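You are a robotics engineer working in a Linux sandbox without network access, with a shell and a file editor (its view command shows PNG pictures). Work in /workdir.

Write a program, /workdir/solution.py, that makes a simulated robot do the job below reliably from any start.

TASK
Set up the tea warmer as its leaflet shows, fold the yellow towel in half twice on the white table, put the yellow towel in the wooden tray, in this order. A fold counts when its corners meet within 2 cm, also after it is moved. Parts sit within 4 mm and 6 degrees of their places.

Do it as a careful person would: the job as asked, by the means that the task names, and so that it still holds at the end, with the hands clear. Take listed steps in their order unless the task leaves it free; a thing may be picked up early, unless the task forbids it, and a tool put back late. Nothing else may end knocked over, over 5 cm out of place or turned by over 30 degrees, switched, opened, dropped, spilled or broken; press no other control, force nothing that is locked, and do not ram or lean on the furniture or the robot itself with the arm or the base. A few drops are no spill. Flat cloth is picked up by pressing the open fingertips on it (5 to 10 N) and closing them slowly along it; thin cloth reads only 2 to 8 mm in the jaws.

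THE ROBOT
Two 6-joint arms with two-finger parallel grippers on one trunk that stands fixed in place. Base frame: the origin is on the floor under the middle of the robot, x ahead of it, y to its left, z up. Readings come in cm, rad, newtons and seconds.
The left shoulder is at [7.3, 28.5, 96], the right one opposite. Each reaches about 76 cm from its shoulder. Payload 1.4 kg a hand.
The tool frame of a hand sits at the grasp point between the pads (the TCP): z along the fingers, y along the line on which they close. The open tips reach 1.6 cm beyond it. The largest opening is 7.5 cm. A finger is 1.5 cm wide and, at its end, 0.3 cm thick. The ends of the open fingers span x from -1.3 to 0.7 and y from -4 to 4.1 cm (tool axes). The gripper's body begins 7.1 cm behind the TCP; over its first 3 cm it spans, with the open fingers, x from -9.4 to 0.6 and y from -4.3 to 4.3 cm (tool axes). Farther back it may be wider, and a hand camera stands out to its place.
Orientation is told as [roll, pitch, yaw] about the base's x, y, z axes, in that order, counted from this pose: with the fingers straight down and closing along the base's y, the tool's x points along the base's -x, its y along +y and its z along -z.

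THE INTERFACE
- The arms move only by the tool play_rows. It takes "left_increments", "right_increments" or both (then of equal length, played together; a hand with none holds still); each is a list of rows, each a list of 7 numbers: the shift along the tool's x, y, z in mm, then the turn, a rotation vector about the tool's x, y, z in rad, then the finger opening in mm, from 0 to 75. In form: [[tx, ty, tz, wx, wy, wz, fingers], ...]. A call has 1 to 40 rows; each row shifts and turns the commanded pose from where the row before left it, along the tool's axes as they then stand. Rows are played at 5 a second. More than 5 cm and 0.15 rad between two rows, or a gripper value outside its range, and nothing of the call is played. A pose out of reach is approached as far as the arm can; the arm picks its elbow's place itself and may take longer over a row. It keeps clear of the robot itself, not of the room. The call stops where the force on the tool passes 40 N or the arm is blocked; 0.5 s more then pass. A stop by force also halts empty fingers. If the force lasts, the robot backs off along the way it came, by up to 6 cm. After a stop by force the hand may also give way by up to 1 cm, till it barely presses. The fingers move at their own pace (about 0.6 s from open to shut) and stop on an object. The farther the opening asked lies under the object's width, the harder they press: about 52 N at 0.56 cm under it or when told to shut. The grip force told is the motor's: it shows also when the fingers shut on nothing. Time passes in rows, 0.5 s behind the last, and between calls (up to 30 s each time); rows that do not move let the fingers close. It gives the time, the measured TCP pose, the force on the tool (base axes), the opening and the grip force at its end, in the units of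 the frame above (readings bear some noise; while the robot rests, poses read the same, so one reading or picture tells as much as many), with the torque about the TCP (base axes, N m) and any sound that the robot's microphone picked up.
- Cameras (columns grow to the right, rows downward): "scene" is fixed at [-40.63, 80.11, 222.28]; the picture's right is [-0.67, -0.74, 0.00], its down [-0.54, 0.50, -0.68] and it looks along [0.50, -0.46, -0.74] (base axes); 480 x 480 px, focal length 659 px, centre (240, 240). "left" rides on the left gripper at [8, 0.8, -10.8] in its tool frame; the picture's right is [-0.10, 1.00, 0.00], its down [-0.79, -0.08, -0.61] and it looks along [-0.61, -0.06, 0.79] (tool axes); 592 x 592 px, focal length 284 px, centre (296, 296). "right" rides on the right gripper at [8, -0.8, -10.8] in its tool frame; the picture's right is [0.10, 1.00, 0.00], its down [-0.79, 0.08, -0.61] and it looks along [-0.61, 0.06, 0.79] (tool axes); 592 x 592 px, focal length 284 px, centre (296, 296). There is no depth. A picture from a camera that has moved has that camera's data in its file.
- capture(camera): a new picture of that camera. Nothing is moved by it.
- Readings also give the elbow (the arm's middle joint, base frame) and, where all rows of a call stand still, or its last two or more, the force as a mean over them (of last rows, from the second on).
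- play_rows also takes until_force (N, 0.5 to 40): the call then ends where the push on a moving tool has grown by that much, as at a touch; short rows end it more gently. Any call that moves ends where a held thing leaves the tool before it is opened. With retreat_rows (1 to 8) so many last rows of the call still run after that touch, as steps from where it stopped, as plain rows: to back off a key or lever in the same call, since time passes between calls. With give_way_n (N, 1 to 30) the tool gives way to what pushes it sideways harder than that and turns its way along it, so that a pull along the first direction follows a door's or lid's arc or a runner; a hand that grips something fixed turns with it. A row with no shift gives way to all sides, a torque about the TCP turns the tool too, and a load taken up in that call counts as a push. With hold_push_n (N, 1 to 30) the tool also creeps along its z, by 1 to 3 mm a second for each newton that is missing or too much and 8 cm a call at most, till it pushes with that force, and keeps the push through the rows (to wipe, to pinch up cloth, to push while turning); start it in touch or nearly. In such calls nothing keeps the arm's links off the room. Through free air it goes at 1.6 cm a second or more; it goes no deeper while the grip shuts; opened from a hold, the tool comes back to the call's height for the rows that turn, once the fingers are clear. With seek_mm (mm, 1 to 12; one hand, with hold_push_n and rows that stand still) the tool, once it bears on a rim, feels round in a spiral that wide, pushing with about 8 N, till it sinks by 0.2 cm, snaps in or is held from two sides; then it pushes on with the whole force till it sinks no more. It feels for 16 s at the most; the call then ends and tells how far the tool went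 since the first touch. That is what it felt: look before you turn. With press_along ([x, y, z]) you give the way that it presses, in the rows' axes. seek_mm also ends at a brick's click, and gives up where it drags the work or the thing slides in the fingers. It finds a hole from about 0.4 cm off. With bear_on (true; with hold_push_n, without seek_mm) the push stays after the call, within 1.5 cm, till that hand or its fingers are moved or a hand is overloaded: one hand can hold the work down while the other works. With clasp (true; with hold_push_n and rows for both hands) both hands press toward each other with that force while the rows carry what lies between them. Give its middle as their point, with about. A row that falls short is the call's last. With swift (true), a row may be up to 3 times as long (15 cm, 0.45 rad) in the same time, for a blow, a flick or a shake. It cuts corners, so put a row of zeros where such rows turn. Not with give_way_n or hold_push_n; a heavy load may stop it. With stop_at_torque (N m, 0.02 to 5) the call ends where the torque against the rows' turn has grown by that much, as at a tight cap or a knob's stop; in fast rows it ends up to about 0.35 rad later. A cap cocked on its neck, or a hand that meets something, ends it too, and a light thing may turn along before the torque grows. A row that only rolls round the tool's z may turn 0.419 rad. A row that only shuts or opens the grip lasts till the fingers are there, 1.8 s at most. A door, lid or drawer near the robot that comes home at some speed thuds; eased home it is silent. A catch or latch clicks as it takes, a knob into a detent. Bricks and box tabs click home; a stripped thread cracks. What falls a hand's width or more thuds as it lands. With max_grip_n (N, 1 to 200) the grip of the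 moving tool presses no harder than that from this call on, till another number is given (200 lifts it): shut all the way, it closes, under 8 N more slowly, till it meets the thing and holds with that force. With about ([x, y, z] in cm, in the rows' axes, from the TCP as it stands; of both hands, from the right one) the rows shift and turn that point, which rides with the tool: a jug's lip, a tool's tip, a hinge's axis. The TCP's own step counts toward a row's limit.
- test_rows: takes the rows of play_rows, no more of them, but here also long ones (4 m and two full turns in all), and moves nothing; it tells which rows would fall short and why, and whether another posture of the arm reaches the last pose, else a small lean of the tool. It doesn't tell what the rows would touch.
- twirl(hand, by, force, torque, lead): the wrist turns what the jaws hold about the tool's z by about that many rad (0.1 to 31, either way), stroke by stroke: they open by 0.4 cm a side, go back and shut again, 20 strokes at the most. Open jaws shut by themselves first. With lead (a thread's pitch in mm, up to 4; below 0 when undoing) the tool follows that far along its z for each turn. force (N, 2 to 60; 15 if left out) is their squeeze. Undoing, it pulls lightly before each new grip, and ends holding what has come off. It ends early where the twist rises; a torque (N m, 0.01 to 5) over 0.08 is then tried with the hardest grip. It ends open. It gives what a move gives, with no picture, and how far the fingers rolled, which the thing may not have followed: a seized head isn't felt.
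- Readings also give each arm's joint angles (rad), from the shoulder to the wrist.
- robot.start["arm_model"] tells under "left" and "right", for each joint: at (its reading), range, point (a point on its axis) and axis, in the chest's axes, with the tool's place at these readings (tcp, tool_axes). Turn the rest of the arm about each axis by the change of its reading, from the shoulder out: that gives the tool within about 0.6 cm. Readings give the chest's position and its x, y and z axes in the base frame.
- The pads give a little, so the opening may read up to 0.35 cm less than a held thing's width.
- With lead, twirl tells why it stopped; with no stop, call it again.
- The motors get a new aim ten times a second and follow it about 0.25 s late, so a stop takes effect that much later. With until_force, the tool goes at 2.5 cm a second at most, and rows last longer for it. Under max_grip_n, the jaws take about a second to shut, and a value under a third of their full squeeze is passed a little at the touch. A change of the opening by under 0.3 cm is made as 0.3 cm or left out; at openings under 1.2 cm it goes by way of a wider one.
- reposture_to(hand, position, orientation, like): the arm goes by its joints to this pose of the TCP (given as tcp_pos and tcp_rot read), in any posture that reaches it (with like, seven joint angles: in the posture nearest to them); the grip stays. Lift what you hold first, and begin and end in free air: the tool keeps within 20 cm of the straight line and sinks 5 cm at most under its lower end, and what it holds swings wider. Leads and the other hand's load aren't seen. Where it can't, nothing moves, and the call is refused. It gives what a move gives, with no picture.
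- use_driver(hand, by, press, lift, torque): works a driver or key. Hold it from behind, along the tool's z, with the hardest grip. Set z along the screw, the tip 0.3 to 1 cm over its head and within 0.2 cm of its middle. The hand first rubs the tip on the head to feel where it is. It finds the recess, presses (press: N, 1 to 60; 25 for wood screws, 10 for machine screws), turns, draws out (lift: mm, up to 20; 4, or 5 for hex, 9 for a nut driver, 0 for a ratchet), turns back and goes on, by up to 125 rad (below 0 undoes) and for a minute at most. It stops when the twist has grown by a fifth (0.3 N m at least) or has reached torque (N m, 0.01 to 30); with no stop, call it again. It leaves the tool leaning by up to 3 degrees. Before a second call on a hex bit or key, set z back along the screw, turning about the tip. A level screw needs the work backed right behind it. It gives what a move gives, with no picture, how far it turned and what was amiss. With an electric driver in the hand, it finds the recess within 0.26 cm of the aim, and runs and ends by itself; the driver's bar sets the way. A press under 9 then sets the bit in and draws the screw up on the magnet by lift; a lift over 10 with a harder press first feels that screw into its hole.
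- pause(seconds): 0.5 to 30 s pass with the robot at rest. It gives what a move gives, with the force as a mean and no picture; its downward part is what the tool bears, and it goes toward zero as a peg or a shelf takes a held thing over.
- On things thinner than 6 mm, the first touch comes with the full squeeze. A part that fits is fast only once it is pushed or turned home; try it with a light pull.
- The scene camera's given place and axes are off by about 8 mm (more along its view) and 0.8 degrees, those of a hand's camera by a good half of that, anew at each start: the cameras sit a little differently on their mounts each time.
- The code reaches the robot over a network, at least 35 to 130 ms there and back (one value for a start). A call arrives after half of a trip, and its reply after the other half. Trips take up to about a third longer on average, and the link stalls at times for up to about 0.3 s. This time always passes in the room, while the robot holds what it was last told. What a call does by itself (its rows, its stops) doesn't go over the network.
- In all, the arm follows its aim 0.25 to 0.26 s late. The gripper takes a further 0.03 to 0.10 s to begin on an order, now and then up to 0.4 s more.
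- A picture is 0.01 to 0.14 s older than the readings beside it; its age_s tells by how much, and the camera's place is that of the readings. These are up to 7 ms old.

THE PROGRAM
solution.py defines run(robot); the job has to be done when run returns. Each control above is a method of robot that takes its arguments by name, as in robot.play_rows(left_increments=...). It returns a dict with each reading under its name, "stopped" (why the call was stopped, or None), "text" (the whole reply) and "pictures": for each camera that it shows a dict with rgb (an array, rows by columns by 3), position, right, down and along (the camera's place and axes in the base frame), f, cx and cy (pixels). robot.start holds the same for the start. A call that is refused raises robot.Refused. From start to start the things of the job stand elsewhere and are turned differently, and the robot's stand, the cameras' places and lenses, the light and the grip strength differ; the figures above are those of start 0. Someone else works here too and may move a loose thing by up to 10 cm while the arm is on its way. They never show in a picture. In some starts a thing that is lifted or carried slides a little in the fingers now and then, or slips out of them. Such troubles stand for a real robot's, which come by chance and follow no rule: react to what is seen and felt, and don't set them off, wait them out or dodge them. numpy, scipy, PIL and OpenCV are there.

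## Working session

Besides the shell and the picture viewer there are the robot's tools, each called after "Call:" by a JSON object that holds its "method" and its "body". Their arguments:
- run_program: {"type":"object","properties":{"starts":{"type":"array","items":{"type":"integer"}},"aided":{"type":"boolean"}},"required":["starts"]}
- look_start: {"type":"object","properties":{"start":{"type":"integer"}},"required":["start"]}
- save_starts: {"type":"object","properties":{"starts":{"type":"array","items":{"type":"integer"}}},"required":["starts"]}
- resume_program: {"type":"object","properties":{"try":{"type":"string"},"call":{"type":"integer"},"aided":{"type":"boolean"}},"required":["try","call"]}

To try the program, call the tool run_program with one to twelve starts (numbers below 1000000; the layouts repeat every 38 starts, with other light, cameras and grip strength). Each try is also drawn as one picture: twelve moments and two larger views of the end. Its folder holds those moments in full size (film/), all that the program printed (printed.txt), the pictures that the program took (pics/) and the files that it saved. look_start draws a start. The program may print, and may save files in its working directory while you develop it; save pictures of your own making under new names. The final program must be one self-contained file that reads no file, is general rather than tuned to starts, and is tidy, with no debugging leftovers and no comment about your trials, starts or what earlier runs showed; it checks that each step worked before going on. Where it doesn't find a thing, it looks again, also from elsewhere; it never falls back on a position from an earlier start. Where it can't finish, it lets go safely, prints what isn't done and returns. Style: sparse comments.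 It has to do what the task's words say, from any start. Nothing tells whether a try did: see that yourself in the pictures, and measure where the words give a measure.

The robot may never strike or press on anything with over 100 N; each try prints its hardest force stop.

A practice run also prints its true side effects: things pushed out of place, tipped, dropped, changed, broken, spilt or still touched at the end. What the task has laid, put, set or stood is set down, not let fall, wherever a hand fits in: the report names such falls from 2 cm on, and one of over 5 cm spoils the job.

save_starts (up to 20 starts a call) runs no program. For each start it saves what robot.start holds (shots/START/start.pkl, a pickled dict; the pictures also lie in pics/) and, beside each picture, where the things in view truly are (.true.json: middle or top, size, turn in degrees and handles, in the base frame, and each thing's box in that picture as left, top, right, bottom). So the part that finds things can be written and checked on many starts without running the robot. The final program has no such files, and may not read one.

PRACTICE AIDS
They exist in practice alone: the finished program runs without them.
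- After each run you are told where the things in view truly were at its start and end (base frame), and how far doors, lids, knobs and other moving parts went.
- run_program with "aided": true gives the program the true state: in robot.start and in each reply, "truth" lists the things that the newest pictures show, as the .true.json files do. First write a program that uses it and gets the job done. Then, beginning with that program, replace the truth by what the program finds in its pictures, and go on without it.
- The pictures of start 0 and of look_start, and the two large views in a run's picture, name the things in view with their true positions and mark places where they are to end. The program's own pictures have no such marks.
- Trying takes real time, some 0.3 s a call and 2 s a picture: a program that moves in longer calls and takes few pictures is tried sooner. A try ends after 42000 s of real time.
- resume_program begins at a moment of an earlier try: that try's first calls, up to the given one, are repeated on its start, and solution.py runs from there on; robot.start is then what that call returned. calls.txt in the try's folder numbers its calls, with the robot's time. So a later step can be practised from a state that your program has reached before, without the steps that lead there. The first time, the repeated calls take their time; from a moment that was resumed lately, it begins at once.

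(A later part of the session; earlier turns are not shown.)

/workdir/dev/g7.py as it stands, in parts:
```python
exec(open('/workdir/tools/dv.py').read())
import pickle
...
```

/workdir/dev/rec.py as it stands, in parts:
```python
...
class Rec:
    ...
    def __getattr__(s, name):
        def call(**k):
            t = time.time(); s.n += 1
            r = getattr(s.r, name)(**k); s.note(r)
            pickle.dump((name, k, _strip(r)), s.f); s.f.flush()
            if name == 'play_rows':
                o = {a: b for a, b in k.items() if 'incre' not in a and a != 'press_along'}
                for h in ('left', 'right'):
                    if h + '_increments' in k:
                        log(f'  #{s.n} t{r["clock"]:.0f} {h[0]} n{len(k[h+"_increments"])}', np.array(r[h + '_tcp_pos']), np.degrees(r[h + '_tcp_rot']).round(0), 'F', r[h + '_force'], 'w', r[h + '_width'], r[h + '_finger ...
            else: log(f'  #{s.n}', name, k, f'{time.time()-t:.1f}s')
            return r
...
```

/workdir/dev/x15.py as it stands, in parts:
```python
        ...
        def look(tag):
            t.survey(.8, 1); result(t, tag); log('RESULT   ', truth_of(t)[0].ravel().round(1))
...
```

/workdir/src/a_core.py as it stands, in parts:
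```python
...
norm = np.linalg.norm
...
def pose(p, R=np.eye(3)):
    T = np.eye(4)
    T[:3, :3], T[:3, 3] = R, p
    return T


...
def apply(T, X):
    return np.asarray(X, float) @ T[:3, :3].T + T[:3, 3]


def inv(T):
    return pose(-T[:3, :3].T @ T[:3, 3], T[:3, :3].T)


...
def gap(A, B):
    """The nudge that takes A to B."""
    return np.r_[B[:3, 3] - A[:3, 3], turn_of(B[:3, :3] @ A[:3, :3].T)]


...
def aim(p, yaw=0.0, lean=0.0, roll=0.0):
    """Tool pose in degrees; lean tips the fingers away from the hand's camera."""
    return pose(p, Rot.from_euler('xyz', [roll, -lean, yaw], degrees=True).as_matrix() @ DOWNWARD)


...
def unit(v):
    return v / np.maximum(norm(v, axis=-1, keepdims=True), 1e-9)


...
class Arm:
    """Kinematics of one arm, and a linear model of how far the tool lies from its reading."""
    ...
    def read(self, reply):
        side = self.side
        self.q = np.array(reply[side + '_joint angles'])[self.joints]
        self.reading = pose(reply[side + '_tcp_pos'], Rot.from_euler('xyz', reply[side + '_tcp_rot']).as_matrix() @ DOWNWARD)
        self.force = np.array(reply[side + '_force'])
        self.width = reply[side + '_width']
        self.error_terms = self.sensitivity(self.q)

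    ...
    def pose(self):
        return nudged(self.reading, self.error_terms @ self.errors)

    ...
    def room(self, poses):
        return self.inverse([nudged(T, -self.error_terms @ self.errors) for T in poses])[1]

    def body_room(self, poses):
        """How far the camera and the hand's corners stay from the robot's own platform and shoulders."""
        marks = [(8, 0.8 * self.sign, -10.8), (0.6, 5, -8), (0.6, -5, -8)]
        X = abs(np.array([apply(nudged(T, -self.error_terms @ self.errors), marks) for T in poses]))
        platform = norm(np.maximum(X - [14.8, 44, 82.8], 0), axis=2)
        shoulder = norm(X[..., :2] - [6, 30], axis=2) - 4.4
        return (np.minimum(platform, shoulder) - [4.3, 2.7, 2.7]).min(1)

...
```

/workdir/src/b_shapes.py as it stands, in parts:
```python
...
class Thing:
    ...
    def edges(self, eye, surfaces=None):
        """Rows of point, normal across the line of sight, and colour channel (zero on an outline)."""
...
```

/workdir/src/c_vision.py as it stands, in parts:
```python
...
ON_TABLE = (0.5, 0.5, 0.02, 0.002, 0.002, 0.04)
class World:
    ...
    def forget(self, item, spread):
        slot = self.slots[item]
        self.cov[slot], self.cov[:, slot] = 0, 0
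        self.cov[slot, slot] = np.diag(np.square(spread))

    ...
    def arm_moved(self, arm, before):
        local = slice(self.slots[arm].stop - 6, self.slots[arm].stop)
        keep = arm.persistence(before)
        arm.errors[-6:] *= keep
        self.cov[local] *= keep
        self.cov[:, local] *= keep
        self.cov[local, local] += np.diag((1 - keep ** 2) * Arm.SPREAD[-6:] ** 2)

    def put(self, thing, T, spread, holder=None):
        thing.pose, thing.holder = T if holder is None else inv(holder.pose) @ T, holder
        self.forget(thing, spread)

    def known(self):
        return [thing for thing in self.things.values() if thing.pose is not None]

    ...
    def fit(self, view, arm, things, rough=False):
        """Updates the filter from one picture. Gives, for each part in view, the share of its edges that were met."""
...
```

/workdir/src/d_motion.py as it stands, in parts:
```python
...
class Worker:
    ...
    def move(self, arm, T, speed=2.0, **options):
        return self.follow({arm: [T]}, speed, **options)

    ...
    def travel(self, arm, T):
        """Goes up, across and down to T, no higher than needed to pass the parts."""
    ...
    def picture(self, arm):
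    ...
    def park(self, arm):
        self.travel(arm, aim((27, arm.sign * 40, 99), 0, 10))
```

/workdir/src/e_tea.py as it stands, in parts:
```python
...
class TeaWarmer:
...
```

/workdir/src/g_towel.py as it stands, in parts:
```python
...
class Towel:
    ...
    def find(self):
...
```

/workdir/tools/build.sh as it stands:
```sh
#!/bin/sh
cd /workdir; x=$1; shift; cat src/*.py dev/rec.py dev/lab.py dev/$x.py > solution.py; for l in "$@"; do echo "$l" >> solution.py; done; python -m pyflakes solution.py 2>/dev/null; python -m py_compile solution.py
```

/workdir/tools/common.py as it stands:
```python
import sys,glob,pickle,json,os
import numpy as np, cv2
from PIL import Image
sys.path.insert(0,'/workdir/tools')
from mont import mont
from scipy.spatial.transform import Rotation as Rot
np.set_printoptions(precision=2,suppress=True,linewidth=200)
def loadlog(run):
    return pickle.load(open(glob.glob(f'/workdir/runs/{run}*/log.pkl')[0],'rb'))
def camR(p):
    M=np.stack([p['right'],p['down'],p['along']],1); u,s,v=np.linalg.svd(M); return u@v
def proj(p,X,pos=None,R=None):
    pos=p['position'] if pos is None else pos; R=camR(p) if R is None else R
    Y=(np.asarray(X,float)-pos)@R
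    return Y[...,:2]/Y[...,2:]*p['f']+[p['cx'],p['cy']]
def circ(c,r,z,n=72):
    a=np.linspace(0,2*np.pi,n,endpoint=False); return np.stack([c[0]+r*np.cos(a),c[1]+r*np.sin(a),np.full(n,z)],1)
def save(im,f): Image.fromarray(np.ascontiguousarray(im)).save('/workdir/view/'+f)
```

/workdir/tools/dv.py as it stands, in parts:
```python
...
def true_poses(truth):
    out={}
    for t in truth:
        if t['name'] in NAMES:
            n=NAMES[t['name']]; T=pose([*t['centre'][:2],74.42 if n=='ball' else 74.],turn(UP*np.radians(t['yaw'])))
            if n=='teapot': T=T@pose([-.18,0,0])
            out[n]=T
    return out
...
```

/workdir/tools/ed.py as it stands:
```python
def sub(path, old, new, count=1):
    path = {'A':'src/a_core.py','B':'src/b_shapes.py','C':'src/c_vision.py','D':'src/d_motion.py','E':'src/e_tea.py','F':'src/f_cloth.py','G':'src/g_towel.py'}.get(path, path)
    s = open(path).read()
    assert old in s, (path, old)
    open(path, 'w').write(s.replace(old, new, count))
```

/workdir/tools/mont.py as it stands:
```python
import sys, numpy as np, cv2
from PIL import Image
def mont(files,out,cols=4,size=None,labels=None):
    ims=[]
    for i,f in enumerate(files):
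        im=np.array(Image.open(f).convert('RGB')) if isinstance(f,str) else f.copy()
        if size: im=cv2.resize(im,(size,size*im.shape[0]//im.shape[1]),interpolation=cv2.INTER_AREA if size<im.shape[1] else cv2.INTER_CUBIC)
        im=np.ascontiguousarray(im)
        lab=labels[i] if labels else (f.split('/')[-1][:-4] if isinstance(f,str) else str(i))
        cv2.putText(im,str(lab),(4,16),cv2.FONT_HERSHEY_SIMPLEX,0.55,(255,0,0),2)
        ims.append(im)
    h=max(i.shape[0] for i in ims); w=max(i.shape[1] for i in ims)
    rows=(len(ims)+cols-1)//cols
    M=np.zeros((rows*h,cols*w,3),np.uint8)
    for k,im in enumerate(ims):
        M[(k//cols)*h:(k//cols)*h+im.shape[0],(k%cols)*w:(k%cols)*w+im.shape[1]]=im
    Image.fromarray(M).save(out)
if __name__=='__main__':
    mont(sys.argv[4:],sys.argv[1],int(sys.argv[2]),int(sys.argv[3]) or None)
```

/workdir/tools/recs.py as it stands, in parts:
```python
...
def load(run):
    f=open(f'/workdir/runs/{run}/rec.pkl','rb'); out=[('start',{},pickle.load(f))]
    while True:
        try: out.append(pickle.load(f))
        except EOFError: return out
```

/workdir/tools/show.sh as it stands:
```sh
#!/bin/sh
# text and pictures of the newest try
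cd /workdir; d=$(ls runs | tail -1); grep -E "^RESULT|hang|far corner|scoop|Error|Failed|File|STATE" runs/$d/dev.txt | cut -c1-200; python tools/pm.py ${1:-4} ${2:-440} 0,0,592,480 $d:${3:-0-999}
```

```bash
cd /workdir && cat tools/dv.py tools/recs.py; ls tools; sed -n 280,330p src/c_vision.py; python - <<'E'
import cv2,numpy as np
ims=[cv2.imread(f'runs/069_start0/ov_{k:03d}.jpg') for k in (6,8,12,15)]
cv2.imwrite('view/m.png',np.vstack([np.hstack(ims[:2]),np.hstack(ims[2:])]))
E
```

```text
import sys,os; sys.path.insert(0,'/workdir/tools')
from common import *
import time
def log(*a): print(*a)
for _f in sorted(glob.glob('/workdir/src/*.py')): exec(compile(open(_f).read(),_f,'exec'))
NAMES={'green tea warmer':'warmer','tealight':'tealight','cross grate':'grate','green teapot':'teapot','ginger piece':'ginger','steel infuser':'infuser','blooming tea ball':'ball','green teapot lid':'lid','little dish':'dish'}
def true_poses(truth):
    out={}
    for t in truth:
        if t['name'] in NAMES:
            n=NAMES[t['name']]; T=pose([*t['centre'][:2],74.42 if n=='ball' else 74.],turn(UP*np.radians(t['yaw'])))
            if n=='teapot': T=T@pose([-.18,0,0])
            out[n]=T
    return out
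def shot_truth(s):
    out={}
    for f in glob.glob(f'/workdir/shots/{s}/pics/*.true.json'):
        for t in json.load(open(f))['things']: out[t['name']]=t
    return list(out.values())
def overlay(view,edges=None,s=1,rows=400):
    im=cv2.resize(view.rgb[:rows],None,fx=s,fy=s,interpolation=cv2.INTER_CUBIC)
    for th,E in (edges or view.edges).items():
        T=th.place; u,n,a=image_normals(view,apply(T,E[:,:3]),E[:,3:6]@T[:3,:3].T)
        e,b=edge_offsets(view.image,u,n,E[:,6:],np.full(len(E),3.)); ok=(b>.04)&(abs(e)<.6+1.5*np.hypot(.35,.025*norm(a,axis=1)))
        for q,k in zip(u,ok): cv2.circle(im,(int(q[0]*s),int(q[1]*s)),1,(0,0,255) if k else (255,0,0),-1)
    return im
import pickle
def load(run):
    f=open(f'/workdir/runs/{run}/rec.pkl','rb'); out=[('start',{},pickle.load(f))]
    while True:
        try: out.append(pickle.load(f))
        except EOFError: return out
build.sh
cap.sh
common.py
dv.py
ed.py
emb.py
mont.py
pm.py
rb.sh
recs.py
res.sh
show.sh
sum.sh
tc.py
            view.pose = arm.pose @ arm.mount
            if stage in (0, 2, 4):
                edges = self.visible_edges(view, arm, things)
            info, pull, met = prior.copy(), -prior @ x, {}
            for thing, E in edges.items():
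                T = thing.place
                X = apply(T, E[:, :3])
                u, n, a = image_normals(view, X, E[:, 3:6] @ T[:3, :3].T)
                J = self.jacobian(arm, thing, X, a)
                reach = np.clip(3 * np.sqrt(((J @ self.cov) * J).sum(1)) + 2, 2, widest)
                e, strength = edge_offsets(view.image, u, n, E[:, 6:], reach)
                noise = np.hypot(0.35, 0.025 * norm(a, axis=1))
                w = ramp(strength, 0.025, 0.1) / (1 + (e / np.maximum(1.3 * noise, reach / 3)) ** 2) ** 2
                w *= min(1, 40 / len(E)) / noise ** 2
                info += J.T @ (J * w[:, None])
                pull += J.T @ (w * e)
                met[thing] = np.mean((strength > 0.04) & (abs(e) < 0.6 + 1.5 * noise))
            step = np.linalg.solve(info, pull)
            x += step
            self.correct(step)
        self.cov = np.linalg.inv(info)
        self.cov = (self.cov + self.cov.T) / 2
        view.pose = arm.pose @ arm.mount
        view.edges = edges
        return met

    def match(self, view, thing, E, origins, free):
        """Colour contrast across the edges E for each origin, scaled down where they are hidden."""
        steps = (-0.9, 0.5) if thing.colour in ('green', 'brown') and len(origins) > 1 else (-0.3, 0.3)
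        inner, outer = (view.project(origins[:, None] + E[:, :3] + s * E[:, 3:6])[0] for s in steps)
        seen = lookup(free, inner) & lookup(free, outer)
        like = view.like(thing.colour)
        contrast = ((lookup(like, inner) - lookup(like, outer)) * seen).sum(1)
        score = contrast / np.maximum(seen.sum(1), 0.75 * len(E))
        if thing.colour == 'yellow':
            halo = view.project(origins[:, None] + around(17) * (thing.radius + 1.3) + UP)[0]
            seen = lookup(free, halo)
            score *= ramp((lookup(view.like('table'), halo) * seen).sum(1) / np.maximum(seen.sum(1), 1), 0.35, 0.65)
        return score

    def candidates(self, view, arm, thing, z, low, high):
        others = [other for other in self.known() if other is not thing and other.name != 'dish']
        free = self.rendering(view, arm, others)[1] == 0
        grid = np.stack(np.meshgrid(*[np.arange(-3.8, 4, 0.4)] * 2, [0.0]), -1).reshape(-1, 3)
        tiles = np.stack(np.meshgrid(*(np.arange(a + 4, b + 3.9, 8) for a, b in zip(low, high)), [z]), -1).reshape(-1, 3)
        origins, scores = [tiles[:1]], [0]
        for tile in tiles[(abs(view.project(tiles)[0] - [296, 190]) < [380, 270]).all(1)]:
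            E = thing.edges(view.pose[:3, 3] - tile, 1 if thing.symmetry in (90, 360) else None)
            E = E[~E[:, 6:].any(1)] if thing.outlined else E[~(E[:, 6:] > 0).all(1)]
            E = E[outermost(E, view.pose[:3, 3] - tile)] if thing.colour != 'black' else E
            origins.append(tile + grid)
```

View /workdir/view/m.png

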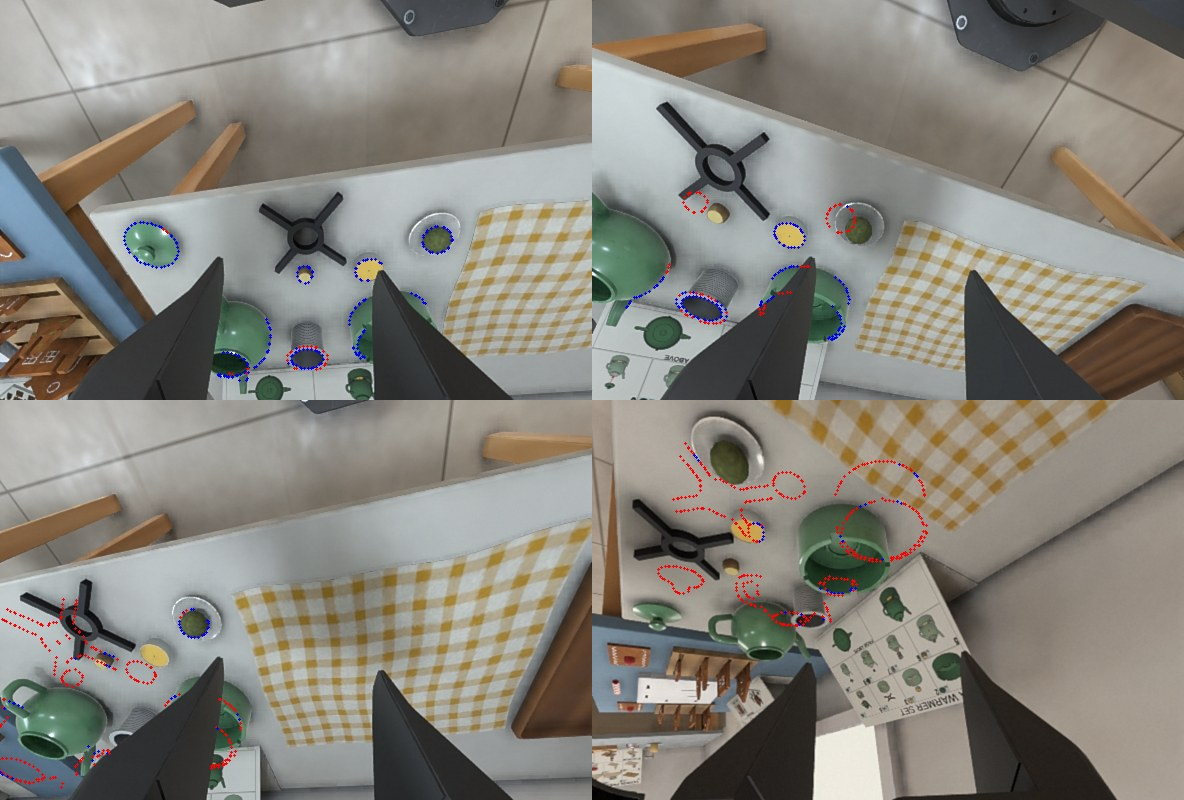

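```bash
cd /workdir && cat tools/common.py | head -30; cat > dev/y1.py <<'E'
exec(open('/workdir/tools/dv.py').read())
from recs import load
np.set_printoptions(precision=2, suppress=True, linewidth=200)
def replay(run, upto=10**9):
    rec=load(run); files=sorted(glob.glob(f'/workdir/runs/{run}/pics/*.png')); caps=[i for i,r in enumerate(rec) if r[0]=='capture']
    files=dict(zip(caps,files[-len(caps):]))
    for i,(name,k,r) in enumerate(rec[:upto+1]):
        if name=='capture': r['pictures'][k['camera']]['rgb']=cv2.imread(files[i])[...,::-1].copy()
        yield i,name,k,r
if __name__=='__main__':
    run=sys.argv[1]; it=replay(run,int(sys.argv[2])); start=next(it)[3]
    class Rb: pass
    rb=Rb(); rb.start=start; w=Worker(rb); truth={}
    for i,name,k,r in replay(run,int(sys.argv[2])):
        for t in r.get('truth') or []: truth[t['name']]=t
    for n,T in true_poses(truth.values()).items(): w.world.put(w.things[n],T,[.003]*3+[1e-4]*3)
    for i,name,k,r in it:
        if name=='play_rows':
            for a in w.arms: a.read(r)
        if name=='capture':
            arm=w.left if k['camera']=='left' else w.right
            rb.capture=lambda camera: r
            view=w.picture(arm); w.world.forget(arm,Arm.SPREAD); arm.errors*=0
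            met=w.world.fit(view,arm,w.world.known(),True)
            e=arm.error_terms@arm.errors
            print(i,arm.side,'q',arm.q,'err',e[:3],np.degrees(e[3:]),'age',r['pictures'][k['camera']].get('age_s'),np.mean(list(met.values()) or [0]).round(2))
E
python dev/y1.py 069_start0 25; sed -n 1,16p runs/069_start0/dev.txt | grep " n[0-9]" | cut -c1-150;  grep -E "^  #(5|7|9|11) " runs/069_start0/dev.txt
```

```text
import sys,glob,pickle,json,os
import numpy as np, cv2
from PIL import Image
sys.path.insert(0,'/workdir/tools')
from mont import mont
from scipy.spatial.transform import Rotation as Rot
np.set_printoptions(precision=2,suppress=True,linewidth=200)
def loadlog(run):
    return pickle.load(open(glob.glob(f'/workdir/runs/{run}*/log.pkl')[0],'rb'))
def camR(p):
    M=np.stack([p['right'],p['down'],p['along']],1); u,s,v=np.linalg.svd(M); return u@v
def proj(p,X,pos=None,R=None):
    pos=p['position'] if pos is None else pos; R=camR(p) if R is None else R
    Y=(np.asarray(X,float)-pos)@R
    return Y[...,:2]/Y[...,2:]*p['f']+[p['cx'],p['cy']]
def circ(c,r,z,n=72):
    a=np.linspace(0,2*np.pi,n,endpoint=False); return np.stack([c[0]+r*np.cos(a),c[1]+r*np.sin(a),np.full(n,z)],1)
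def save(im,f): Image.fromarray(np.ascontiguousarray(im)).save('/workdir/view/'+f)
   mount left [  7.67   0.95 -10.97] 0.9807692307692307
1 left q [0.86 0.48 1.26 1.39 1.57 0.86] err [ 1.02  1.04 -0.28] [ 6.17 -0.17 -2.56] age 0.045 0.91
   mount right [  7.73  -0.95 -10.33] 0.9711538461538461
4 right q [-0.2   0.05  1.72  1.11  1.51 -0.19] err [-0.15  0.34 -0.51] [ 2.34  3.83 -2.98] age 0.041 0.94
6 right q [-0.43 -0.13  1.98  1.13  1.58 -0.24] err [ 0.19  0.81 -0.43] [ 2.98  3.23 -2.97] age 0.053 0.92
8 right q [ 0.33 -0.18  2.05  1.05  1.62  0.06] err [-0.25 -0.75 -0.3 ] [ 0.04  4.   -2.82] age 0.047 0.94
10 right q [ 0.43  0.18  1.63  0.9   1.6  -0.01] err [-0.1  -0.7  -0.74] [-0.8   4.44 -2.95] age 0.033 0.96
12 right q [0.65 0.28 1.53 1.22 1.71 0.88] err [ 0.24 -1.26  0.21] [-1.41  3.78 -2.92] age 0.025 0.96
15 left q [0.89 0.55 1.09 0.71 1.65 0.08] err [ 0.51  0.6  -1.51] [ 6.44 -0.57  0.4 ] age 0.05 0.91
17 left q [0.85 0.92 0.76 0.67 1.57 0.03] err [ 0.2   0.6  -1.98] [ 6.42 -0.42  0.25] age 0.037 0.89
19 left q [0.05 0.2  1.54 1.04 1.56 0.04] err [0. 0. 0.] [0. 0. 0.] age 0.046 0.0
21 left q [ 0.31  0.23  1.58  0.87  1.47 -0.1 ] err [-0.13  0.41 -1.07] [ 4.74  1.78 -0.32] age 0.048 0.82
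23 left q [0.71 0.48 1.21 1.15 1.58 0.19] err [ 0.27  1.   -0.44] [ 6.19 -0.11 -1.39] age 0.05 0.95
25 left q [-0.14  0.1   1.77  0.98  1.61  0.3 ] err [0. 0. 0.] [0. 0. 0.] age 0.031 0.0
  #2 t3 l n13 [26.85 40.16 98.86] [  0. -10.  -0.] F [-0.5, -1.1, -0.8] w 7.51 0.1    1.9s
  #3 t6 r n9 [ 35.98 -35.92  98.97] [  0. -15.   0.] F [-0.8, -0.8, 0.2] w 7.51 0.0    1.4s
  #5 t11 r n7 [ 26.79 -40.82  96.77] [ -3.  -9. -11.] F [-0.3, -0.8, 0.8] w 7.51 0.1    2.7s
  #7 t14 r n8 [ 28.27 -23.03  96.11] [ -2. -13.  15.] F [0.2, 0.1, 0.2] w 7.51 0.0    1.5s
  #9 t17 r n10 [ 40.64 -14.53  98.28] [ -2. -25.  25.] F [-0.3, 0.1, -1.0] w 7.51 0.0    2.0s
  #11 t20 r n12 [32.67 -8.47 96.65] [ -1. -10. -14.] F [0.0, 0.1, 0.6] w 7.51 0.1    1.8s
```

```bash
cd /workdir && grep -n "\.put(" src/*.py dev/rec.py dev/lab.py; cat > dev/y2.py <<'E'
exec(open('/workdir/dev/y1.py').read().split("if __name__")[0])
LOG=[]
def log(*a): LOG.append(' '.join(map(str,a)))
def debug_look(*a): pass
def debug_plan(*a): pass
def go(run,upto):
    it=replay(run,upto); start=next(it)[3]
    class Rb: pass
    rb=Rb(); rb.start=start; w=Worker(rb); truth={}; tea=TeaWarmer(w); t=Towel(w); out=[]; LOG.clear()
    for i,name,k,r in it:
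        for x in r.get('truth') or []: truth[x['name']]=x
        if name=='play_rows':
            for a in w.arms:
                b=a.q; a.read(r)
                if a.side+'_increments' in k: w.world.arm_moved(a,b)
        if name=='capture':
            arm=w.left if k['camera']=='left' else w.right
            rb.capture=lambda camera: r
            if i==1: w.picture(arm); continue
            before=arm.pose
            if arm is w.right: view=tea.look()
            else:
                view=w.look(arm)
                if i>17 and t.tray.pose is None: w.world.find(view, arm, t.tray, (25, 0), (78, 68))
            out.append('%.1f%s'%(norm(gap(before,arm.pose)[:3]),'!'*bool(view.lost)))
    T=true_poses(truth.values()); e=np.array([(w.things[n].pose-T[n])[:2,3] for n in T if w.things[n].pose is not None and n!='dish'])
    tr=[x for n,x in truth.items() if 'tray' in n]
    print(run,' '.join(out),'| mean',e.mean(0),'spread %.2f'%norm(e-e.mean(0),axis=1).max(),'tray',t.tray.pose[:2,3]-tr[0]['centre'][:2] if t.tray.pose is not None else None,'wide',sum('wide' in l for l in LOG))
for run in sys.argv[1:]: go(run,25)
E
python dev/y2.py 069_start0 069_start14 069_start15 069_start19 069_start21 069_start8 068_start3 068_start34
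```

```text
src/c_vision.py:369:                self.put(thing, T, ON_TABLE)
src/c_vision.py:391:                self.put(thing, poses[0], ON_TABLE)
src/e_tea.py:52:                self.world.put(rider, thing.pose @ T, ON_TABLE)
src/e_tea.py:190:        self.world.put(thing, thing.pose, (0.03, 0.1, 0.03, 0.005, 0.005, 0.005), arm)
src/e_tea.py:255:        self.world.put(thing, rest, (0.2, 0.2, 0.2, 0.03, 0.03, 0.02))Traceback (most recent call last):
  File "/workdir/dev/y2.py", line 29, in <module>
    for run in sys.argv[1:]: go(run,25)
                             ~~^^^^^^^^
  File "/workdir/dev/y2.py", line 28, in go
    print(run,' '.join(out),'| mean',e.mean(0),'spread %.2f'%norm(e-e.mean(0),axis=1).max(),'tray',t.tray.pose[:2,3]-tr[0]['centre'][:2] if t.tray.pose is not None else None,'wide',sum('wide' in l for l in LOG))
                                                                                                                     ~~~~~^^^^^^^^^^
KeyError: 'centre'
```

```bash
cd /workdir && python - <<'E'
import sys; sys.path.insert(0,'tools')
from recs import load
r=load('069_start0')
for n,k,x in r[:30]:
    for t in x.get('truth') or []:
        if 'tray' in t['name'] or 'dish' in t['name']: print(t)
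    if n=='capture' and any('tray' in t['name'] for t in x.get('truth') or []): break
E
```

```text
{'name': 'towel tray', 'top': [52.2, 27.4, 74.5], 'size': [25.8, 19.8], 'yaw': 0.0}
{'name': 'little dish', 'centre': [38.7, -25.1, 74.6], 'size': [6.0, 5.7, 1.1], 'yaw': -98.0, 'tilt': 0, 'foot_top_z': [74.0, 75.1]}
{'name': 'wooden tray', 'centre': [52.2, 27.4, 75.2], 'size': [27.0, 21.0, 2.5], 'yaw': 0.0, 'tilt': 0, 'foot_top_z': [74.0, 76.5]}
{'name': 'towel tray', 'top': [52.2, 27.4, 74.5], 'size': [25.8, 19.8], 'yaw': 0.0}
{'name': 'little dish', 'centre': [38.7, -25.1, 74.6], 'size': [6.0, 5.7, 1.1], 'yaw': -98.0, 'tilt': 0, 'foot_top_z': [74.0, 75.1]}
{'name': 'wooden tray', 'centre': [52.2, 27.4, 75.2], 'size': [27.0, 21.0, 2.5], 'yaw': 0.0, 'tilt': 0, 'foot_top_z': [74.0, 76.5]}
```

```bash
cd /workdir && sed -i "s/if 'tray' in n\]/if 'wooden' in n]/" dev/y2.py && (python dev/y2.py 069_start0 069_start14 069_start15 069_start19 > /tmp/a.txt & python dev/y2.py 069_start21 069_start8 068_start3 068_start34 > /tmp/b.txt; wait; cat /tmp/a.txt /tmp/b.txt)
cp -r src dev/src_071
python - <<'E'
exec(open('tools/ed.py').read())
sub('C','''    def put(self, thing, T, spread, holder=None):
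        thing.pose, thing.holder = T if holder is None else inv(holder.pose) @ T, holder
        self.forget(thing, spread)
''','''    def put(self, thing, T, spread, arm):
        """Takes in a part where that arm sees it, so that it shares the arm's errors."""
        thing.pose, thing.holder = T, None
        self.forget(thing, spread)
        ray, link, first = T[:3, 3] - apply(arm.pose, arm.mount[:3, 3]), np.eye(len(self.cov)), self.slots[thing].start
        a = np.c_[np.eye(2), -ray[:2] / ray[2]]
        link[first:first + 2, self.slots[arm]] = np.c_[a, np.cross(T[:3, 3] - arm.pose[:3, 3], a)] @ arm.error_terms
        link[first + 5, self.slots[arm]] = arm.error_terms[5]
        self.cov = link @ self.cov @ link.T

    def hold(self, thing, arm):
        thing.pose, thing.holder = inv(arm.pose) @ thing.pose, arm
        self.forget(thing, (0.03, 0.1, 0.03, 0.005, 0.005, 0.005))
''')
sub('C','self.put(thing, T, ON_TABLE)','self.put(thing, T, ON_TABLE, arm)')
sub('C','self.put(thing, poses[0], ON_TABLE)','self.put(thing, poses[0], ON_TABLE, arm)')
sub('E','self.world.put(rider, thing.pose @ T, ON_TABLE)','self.world.put(rider, thing.pose @ T, ON_TABLE, self.arm)')
sub('E','self.world.put(thing, thing.pose, (0.03, 0.1, 0.03, 0.005, 0.005, 0.005), arm)','self.world.hold(thing, arm)')
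sub('E','self.world.put(thing, rest, (0.2, 0.2, 0.2, 0.03, 0.03, 0.02))','self.world.put(thing, rest, (0.2, 0.2, 0.2, 0.03, 0.03, 0.02), arm)')
E
echo; (python dev/y2.py 069_start0 069_start14 069_start15 069_start19 > /tmp/a.txt & python dev/y2.py 069_start21 069_start8 068_start3 068_start34 > /tmp/b.txt; wait; cat /tmp/a.txt /tmp/b.txt)
```

```text
069_start0 1.8 0.9 0.1! 0.3 0.3! 1.9! 1.3! 2.2 0.6! 0.7! 0.5 | mean [2.08 1.15] spread 3.49 tray [-0.06 -0.16] wide 25
069_start14 1.6 0.2 1.2 0.3 0.4 1.0 0.0 0.4 0.4 0.1 | mean [ 0.69 -0.97] spread 0.32 tray [0.85 0.11] wide 0
069_start15 1.8 1.1 0.1! 1.4! 0.4 0.8 0.2 0.4 0.4 0.5 0.2 | mean [ 0.01 -0.26] spread 0.23 tray [-0.19  0.56] wide 8
069_start19 0.4 0.1 0.1 0.1 0.4 0.8 0.4 0.3 0.1 0.1 0.1 | mean [ 0.02 -0.68] spread 0.46 tray [ 1.06 -0.09] wide 0
069_start21 1.1 0.9 1.4 0.2 0.3 2.7 0.4 0.1 0.2 0.3 0.2 | mean [1.16 0.83] spread 0.27 tray [0.05 1.54] wide 0
069_start8 1.0 0.3 0.8 0.1 0.3 0.6 0.6 0.2 0.3 0.3 0.2 | mean [ 0.22 -0.18] spread 0.24 tray [0.51 0.73] wide 0
068_start3 0.6 0.2 0.3 0.2! 0.3 1.3 0.4 0.1 0.2 0.3 0.2 | mean [0.38 0.19] spread 0.31 tray [-0.01  1.22] wide 0
068_start34 0.9 0.2 0.7 0.3 0.2 0.9 0.5 0.2 0.3 0.2 0.2 | mean [ 0.38 -0.13] spread 0.27 tray [0.17 0.86] wide 0

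069_start0 1.0 0.9 0.6 0.3 0.2 2.8 1.0 0.2 0.7 0.4 0.2 | mean [-1.11 -0.18] spread 0.30 tray [-0.93  0.67] wide 0
069_start14 0.6 2.2 0.9 0.7 0.5 3.8 0.0 1.0 0.7 1.9 | mean [-1.97 -3.06] spread 1.46 tray [ 1.77 -2.12] wide 0
069_start15 1.3 1.5 0.5 0.3 0.2 2.3 0.2 0.1 0.1 0.2 0.0 | mean [2.06 1.04] spread 0.89 tray [-1.05  1.93] wide 0
069_start19 0.6 0.3 0.2 0.1 0.4 0.7 0.3 0.3 0.5 0.5 0.2 | mean [ 0.41 -0.42] spread 0.36 tray [0.84 0.22] wide 0
069_start21 0.0 1.4 0.6! 0.1 0.4! 3.5! 0.0! 1.4 1.0! 0.4! 0.1 | mean [5.29 1.7 ] spread 4.42 tray [-1.23 -1.42] wide 22
069_start8 0.7 1.7 0.8 0.1 0.2 2.4 0.8 0.3 0.5 0.9 0.2 | mean [1.58 0.38] spread 0.39 tray [0.5  1.55] wide 0
068_start3 0.6 0.3 0.2 0.1! 0.4 1.6 0.5 0.1 0.2 0.3 0.3 | mean [0.62 0.34] spread 0.35 tray [-0.11  1.42] wide 0
068_start34 0.6 0.2 0.4 0.3 0.1 1.2 0.5 0.4 0.3 0.2 0.2 | mean [ 0.84 -0.15] spread 0.27 tray [0.48 0.9 ] wide 0
```

```bash
cd /workdir && cat > dev/x18.py <<'E'
def run(robot):
    robot = Rec(robot)
    try:
        w = Worker(robot); w.park(w.left); arm = w.right; w.picture(arm); rng = np.random.default_rng(1); arm.opening = 0.0
        w.travel(arm, aim((36, -36, 99), 0, 15)); w.picture(arm)
        c = np.array(robot.truth['green tea warmer']['centre']) + [-5, -9, -2]; n = 0
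        while n < 36:
            R = aim(0, rng.uniform(-80, 80), rng.uniform(-10, 45), rng.uniform(-25, 25))[:3, :3]
            T = pose(c + np.r_[rng.uniform(-6, 6, 2), 0] - R @ apply(arm.mount, rng.uniform(26, 38) * unit(np.array([0.0, -0.5, 1.0]))), R)
            if T[2, 3] > 90 and arm.room([T])[0] > 0.08 and arm.body_room([T])[0] > 2 and T[1, 3] < 5:
                w.move(arm, T, 4.0); w.picture(arm); n += 1
    except Exception:
        log(traceback.format_exc()); print(traceback.format_exc()[-100:])
E
tools/build.sh x18
```

```text
(no output)
```

Call:
{"method": "run_program", "body": {"starts": [0,21,14,15], "aided": true}}

```text
start 0: the program ran to its end; ended at 93 s after 76 calls; force stops 0; side effects: none; picture: runs/072_start0/film.png
truly, at the start (base frame, cm): green tea warmer middle [54.0, -29.5, 76.5], turned -45.0 degrees; tealight middle [42.5, -33.0, 74.8], turned -90.0 degrees; cross grate middle [36.8, -40.8, 74.6], turned -44.0 degrees; green teapot middle [51.0, -53.8, 78.4], turned 178.0 degrees; ginger piece middle [42.6, -41.6, 74.8], turned -91.0 degrees; steel infuser middle [55.2, -42.9, 77.0], turned -95.0 degrees; blooming tea ball middle [38.7, -25.1, 76.0], turned -98.0 degrees; green teapot lid middle [35.3, -60.5, 75.9], turned 89.0 degrees; yellow towel middle [51.5, -2.1, 74.1], its own corners [[35.4, 16.2, 74.2], [36.6, -20.0, 74.3], [66.7, -19.9, 74.1], [65.5, 16.4, 74.1]], 100% lying open; white table top [56.5, -13.0, 74.0], turned -90.0 degrees; towel tray top [52.2, 27.4, 74.5], turned 0.0 degrees; little dish middle [38.7, -25.1, 74.6], turned -98.0 degrees; wooden tray middle [52.2, 27.4, 75.2], turned 0.0 degrees; gingerbread roof middle [31.5, -85.5, 75.2], turned 0.0 degrees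; lower tree half middle [45.5, -81.1, 78.7], turned -90.0 degrees
truly, at the end (base frame, cm): green tea warmer middle [54.0, -29.5, 76.5], turned -45.0 degrees; tealight middle [42.5, -33.0, 74.8], turned -90.0 degrees; cross grate middle [36.8, -40.8, 74.6], turned -44.0 degrees; green teapot middle [51.0, -53.8, 78.4], turned 178.0 degrees; ginger piece middle [42.6, -41.6, 74.8], turned -91.0 degrees; steel infuser middle [55.2, -42.9, 77.0], turned -95.0 degrees; blooming tea ball middle [38.7, -25.1, 76.0], turned -98.0 degrees; green teapot lid middle [35.3, -60.5, 75.9], turned 89.0 degrees; yellow towel middle [51.5, -2.1, 74.1], its own corners [[35.4, 16.2, 74.2], [36.6, -20.0, 74.3], [66.7, -19.9, 74.1], [65.5, 16.4, 74.1]], 100% lying open; white table top [56.5, -13.0, 74.0], turned -90.0 degrees; towel tray top [52.2, 27.4, 74.5], turned 0.0 degrees; little dish middle [38.7, -25.1, 74.6], turned -98.0 degrees; teapot leaflet middle [73.9, -43.0, 85.4], turned -90.0 degrees; wooden tray middle [52.2, 27.4, 75.2], turned 0.0 degrees

start 21: the program ran to its end; ended at 98 s after 76 calls; force stops 0; side effects: none; picture: runs/072_start21/film.png
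truly, at the start (base frame, cm): green tea warmer middle [44.0, -34.5, 76.5], turned -45.0 degrees; tealight middle [30.9, -38.8, 74.8], turned -85.0 degrees; cross grate middle [28.5, -45.0, 74.6], turned -45.0 degrees; green teapot middle [43.1, -58.6, 78.4], turned 177.0 degrees; ginger piece middle [23.2, -43.4, 74.8], turned -89.0 degrees; steel infuser middle [43.0, -45.5, 77.0], turned -90.0 degrees; blooming tea ball middle [26.4, -30.9, 76.0], turned -97.0 degrees; green teapot lid middle [22.2, -63.9, 75.9], turned -162.0 degrees; yellow towel middle [41.5, -7.1, 74.1], its own corners [[25.4, 11.2, 74.2], [26.6, -25.0, 74.3], [56.7, -24.9, 74.1], [55.5, 11.4, 74.1]], 100% lying open; white table top [46.5, -18.0, 74.0], turned -90.0 degrees; towel tray top [40.1, 22.3, 74.5], turned -1.0 degrees; little dish middle [26.4, -30.9, 74.6], turned -97.0 degrees; teapot leaflet middle [63.9, -48.0, 85.4], turned -90.0 degrees; wooden tray middle [40.1, 22.3, 75.2], turned -1.0 degrees
truly, at the end (base frame, cm): green tea warmer middle [44.0, -34.5, 76.5], turned -45.0 degrees; tealight middle [30.9, -38.8, 74.8], turned -85.0 degrees; cross grate middle [28.5, -45.0, 74.6], turned -45.0 degrees; green teapot middle [43.1, -58.6, 78.4], turned 177.0 degrees; ginger piece middle [23.2, -43.4, 74.8], turned -89.0 degrees; steel infuser middle [43.0, -45.5, 77.0], turned -90.0 degrees; blooming tea ball middle [26.4, -30.9, 76.0], turned -97.0 degrees; green teapot lid middle [22.2, -63.9, 75.9], turned -162.0 degrees; yellow towel middle [41.5, -7.1, 74.1], its own corners [[25.4, 11.2, 74.2], [26.6, -25.0, 74.3], [56.7, -24.9, 74.1], [55.5, 11.4, 74.1]], 100% lying open; white table top [46.5, -18.0, 74.0], turned -90.0 degrees; towel tray top [40.1, 22.3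, 74.5], turned -1.0 degrees; little dish middle [26.4, -30.9, 74.6], turned -97.0 degrees; teapot leaflet middle [63.9, -48.0, 85.4], turned -90.0 degrees; wooden tray middle [40.1, 22.3, 75.2], turned -1.0 degrees

start 14: the program ran to its end; ended at 100 s after 76 calls; force stops 0; side effects: none; picture: runs/072_start14/film.png
truly, at the start (base frame, cm): green tea warmer middle [59.0, -34.5, 76.5], turned -45.0 degrees; tealight middle [46.3, -37.3, 74.8], turned -87.0 degrees; cross grate middle [43.6, -50.5, 74.6], turned -55.0 degrees; green teapot middle [58.9, -57.0, 78.4], turned 180.0 degrees; ginger piece middle [39.8, -37.5, 74.8], turned -94.0 degrees; steel infuser middle [61.5, -45.6, 77.0], turned -91.0 degrees; blooming tea ball middle [43.3, -29.8, 76.0], turned -103.0 degrees; green teapot lid middle [43.6, -65.8, 75.9], turned -176.0 degrees; yellow towel middle [56.5, -7.1, 74.1], its own corners [[40.4, 11.2, 74.2], [41.6, -25.0, 74.3], [71.7, -24.9, 74.1], [70.5, 11.4, 74.1]], 100% lying open; white table top [61.5, -18.0, 74.0], turned -90.0 degrees; towel tray top [56.5, 23.5, 74.5], turned 0.0 degrees; little dish middle [43.3, -29.8, 74.6], turned -103.0 degrees; wooden tray middle [56.5, 23.5, 75.2], turned 0.0 degrees
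truly, at the end (base frame, cm): green tea warmer middle [59.0, -34.5, 76.5], turned -45.0 degrees; tealight middle [46.3, -37.3, 74.8], turned -87.0 degrees; cross grate middle [43.6, -50.5, 74.6], turned -55.0 degrees; green teapot middle [58.9, -57.0, 78.4], turned 180.0 degrees; ginger piece middle [39.8, -37.5, 74.8], turned -94.0 degrees; steel infuser middle [61.5, -45.6, 77.0], turned -91.0 degrees; blooming tea ball middle [43.3, -29.8, 76.0], turned -103.0 degrees; green teapot lid middle [43.6, -65.8, 75.9], turned -176.0 degrees; yellow towel middle [56.5, -7.1, 74.1], its own corners [[40.4, 11.2, 74.2], [41.6, -25.0, 74.3], [71.7, -24.9, 74.1], [70.5, 11.4, 74.1]], 100% lying open; white table top [61.5, -18.0, 74.0], turned -90.0 degrees; towel tray top [56.5, 23.5, 74.5], turned 0.0 degrees; little dish middle [43.3, -29.8, 74.6], turned -103.0 degrees; teapot leaflet middle [78.9, -48.0, 85.4], turned -90.0 degrees; wooden tray middle [56.5, 23.5, 75.2], turned 0.0 degrees

start 15: the program ran to its end; ended at 90 s after 76 calls; force stops 0; side effects: none; picture: runs/072_start15/film.png
truly, at the start (base frame, cm): green tea warmer middle [49.0, -19.5, 76.5], turned -45.0 degrees; tealight middle [35.9, -26.2, 74.8], turned -98.0 degrees; cross grate middle [33.7, -31.7, 74.6], turned -54.0 degrees; green teapot middle [48.0, -44.7, 78.4], turned 178.0 degrees; ginger piece middle [55.6, -35.0, 74.8], turned -117.0 degrees; steel infuser middle [48.7, -31.8, 77.0], turned -93.0 degrees; blooming tea ball middle [31.9, -14.3, 76.0], turned -79.0 degrees; green teapot lid middle [31.0, -49.7, 75.9], turned -86.0 degrees; yellow towel middle [46.5, 7.9, 74.1], its own corners [[30.4, 26.2, 74.2], [31.6, -10.0, 74.3], [61.7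, -9.9, 74.1], [60.5, 26.4, 74.1]], 100% lying open; white table top [51.5, -3.0, 74.0], turned -90.0 degrees; towel tray top [45.9, 38.3, 74.5], turned -2.0 degrees; lower tree half middle [40.5, -71.1, 78.7], turned -90.0 degrees; gingerbread roof middle [26.5, -75.5, 75.2], turned 0.0 degrees; gingerbread fence middle [35.5, -75.5, 76.9], turned -90.0 degrees; little dish middle [31.9, -14.3, 74.6], turned -79.0 degrees; wooden tray middle [45.9, 38.3, 75.2], turned -2.0 degrees
truly, at the end (base frame, cm): green tea warmer middle [49.0, -19.5, 76.5], turned -45.0 degrees; tealight middle [35.9, -26.2, 74.8], turned -98.0 degrees; cross grate middle [33.7, -31.7, 74.6], turned -54.0 degrees; green teapot middle [48.0, -44.7, 78.4], turned 178.0 degrees; ginger piece middle [55.6, -35.0, 74.8], turned -117.0 degrees; steel infuser middle [48.7, -31.8, 77.0], turned -93.0 degrees; blooming tea ball middle [31.9, -14.3, 76.0], turned -79.0 degrees; green teapot lid middle [31.0, -49.7, 75.9], turned -86.0 degrees; yellow towel middle [46.5, 7.9, 74.1], its own corners [[30.4, 26.2, 74.2], [31.6, -10.0, 74.3], [61.7, -9.9, 74.1], [60.5, 26.4, 74.1]], 100% lying open; white table top [51.5, -3.0, 74.0], turned -90.0 degrees; towel tray top [45.9, 38.3, 74.5], turned -2.0 degrees; teapot leaflet middle [68.0, -30.7, 85.4], turned -90.0 degrees; little dish middle [31.9, -14.3, 74.6], turned -79.0 degrees; wooden tray middle [45.9, 38.3, 75.2], turned -2.0 degrees
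```

```bash
cd /workdir && cat > dev/y3.py <<'E'
exec(open('/workdir/dev/y1.py').read().split("if __name__")[0])
def log(*a): pass
for run in sys.argv[1:]:
    it=replay(run); start=next(it)[3]
    class Rb: pass
    rb=Rb(); rb.start=start; w=Worker(rb); truth={}; data=[]
    for n,k,r in load(run):
        for t in r.get('truth') or []: truth[t['name']]=t
    TP=true_poses(truth.values())
    for i,name,k,r in it:
        if name=='play_rows':
            prev=w.right.q
            for a in w.arms: a.read(r)
        if name=='capture':
            arm=w.right; rb.capture=lambda camera: r
            view=w.picture(arm)
            for n,T in TP.items(): w.things[n].pose=T; w.world.forget(w.things[n],[.02]*3+[1e-3]*3)
            best=None
            for trial in range(2):
                S=np.r_[Arm.SPREAD[:-6]*1e-3,[.8]*3,np.radians([2.5]*3)]
                w.world.forget(arm,S); e0=arm.errors*0
                if trial==0 and data: e0[-6:]=np.mean([d['e'] for d in data[-30:]],0)
                if trial==1: e0[-6:]=best[1]
                arm.errors=e0
                met=w.world.fit(view,arm,w.world.known(),True); m=sum(met[t]*len(view.edges[t]) for t in met)/max(1,sum(len(view.edges[t]) for t in met))
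                C=arm.error_terms@w.world.cov[w.world.slots[arm],w.world.slots[arm]]@arm.error_terms.T
                if best is None or m>=best[0]-.01: best=m,arm.error_terms@arm.errors,C
                for n,T in TP.items(): w.things[n].pose=T; w.world.forget(w.things[n],[.02]*3+[1e-3]*3)
            if best[0]>.8: data.append(dict(q=arm.q,prev=prev,e=best[1],C=best[2],reading=arm.reading,m=best[0]))
    pickle.dump(dict(data=data,start={k:v for k,v in start.items() if k!='pictures'},mount=arm.mount),open(f'dev/cal_{run}.pkl','wb'))
    E=np.array([d['e'] for d in data]); E[:,3:]=np.degrees(E[:,3:]); print(run,len(data),'mean',E.mean(0),'sd',E.std(0),'fit sd',np.sqrt(np.diag(data[3]['C']))*[1,1,1,57,57,57])
E
(python dev/y3.py 072_start0 072_start21 > /tmp/a.txt & python dev/y3.py 072_start14 072_start15 > /tmp/b.txt; wait; cat /tmp/a.txt /tmp/b.txt)
```

```text
072_start0 38 mean [ 0.03  0.24 -0.54  2.36  3.74 -2.68] sd [0.22 0.5  0.29 1.14 0.65 0.3 ] fit sd [0.03 0.02 0.03 0.08 0.09 0.05]
072_start21 34 mean [-0.23 -0.99  0.58 -1.08 -5.89 -2.16] sd [0.36 0.76 0.44 1.95 1.31 0.27] fit sd [0.03 0.03 0.03 0.08 0.09 0.06]
072_start14 38 mean [ 0.    0.33 -0.4   1.04  2.52  1.1 ] sd [0.23 0.39 0.22 0.71 0.69 0.22] fit sd [0.03 0.02 0.03 0.08 0.09 0.05]
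072_start15 38 mean [ 0.01  0.3   0.3  -0.71 -4.26  4.99] sd [0.32 0.47 0.36 1.4  1.22 0.25] fit sd [0.03 0.03 0.03 0.08 0.1  0.06]
```

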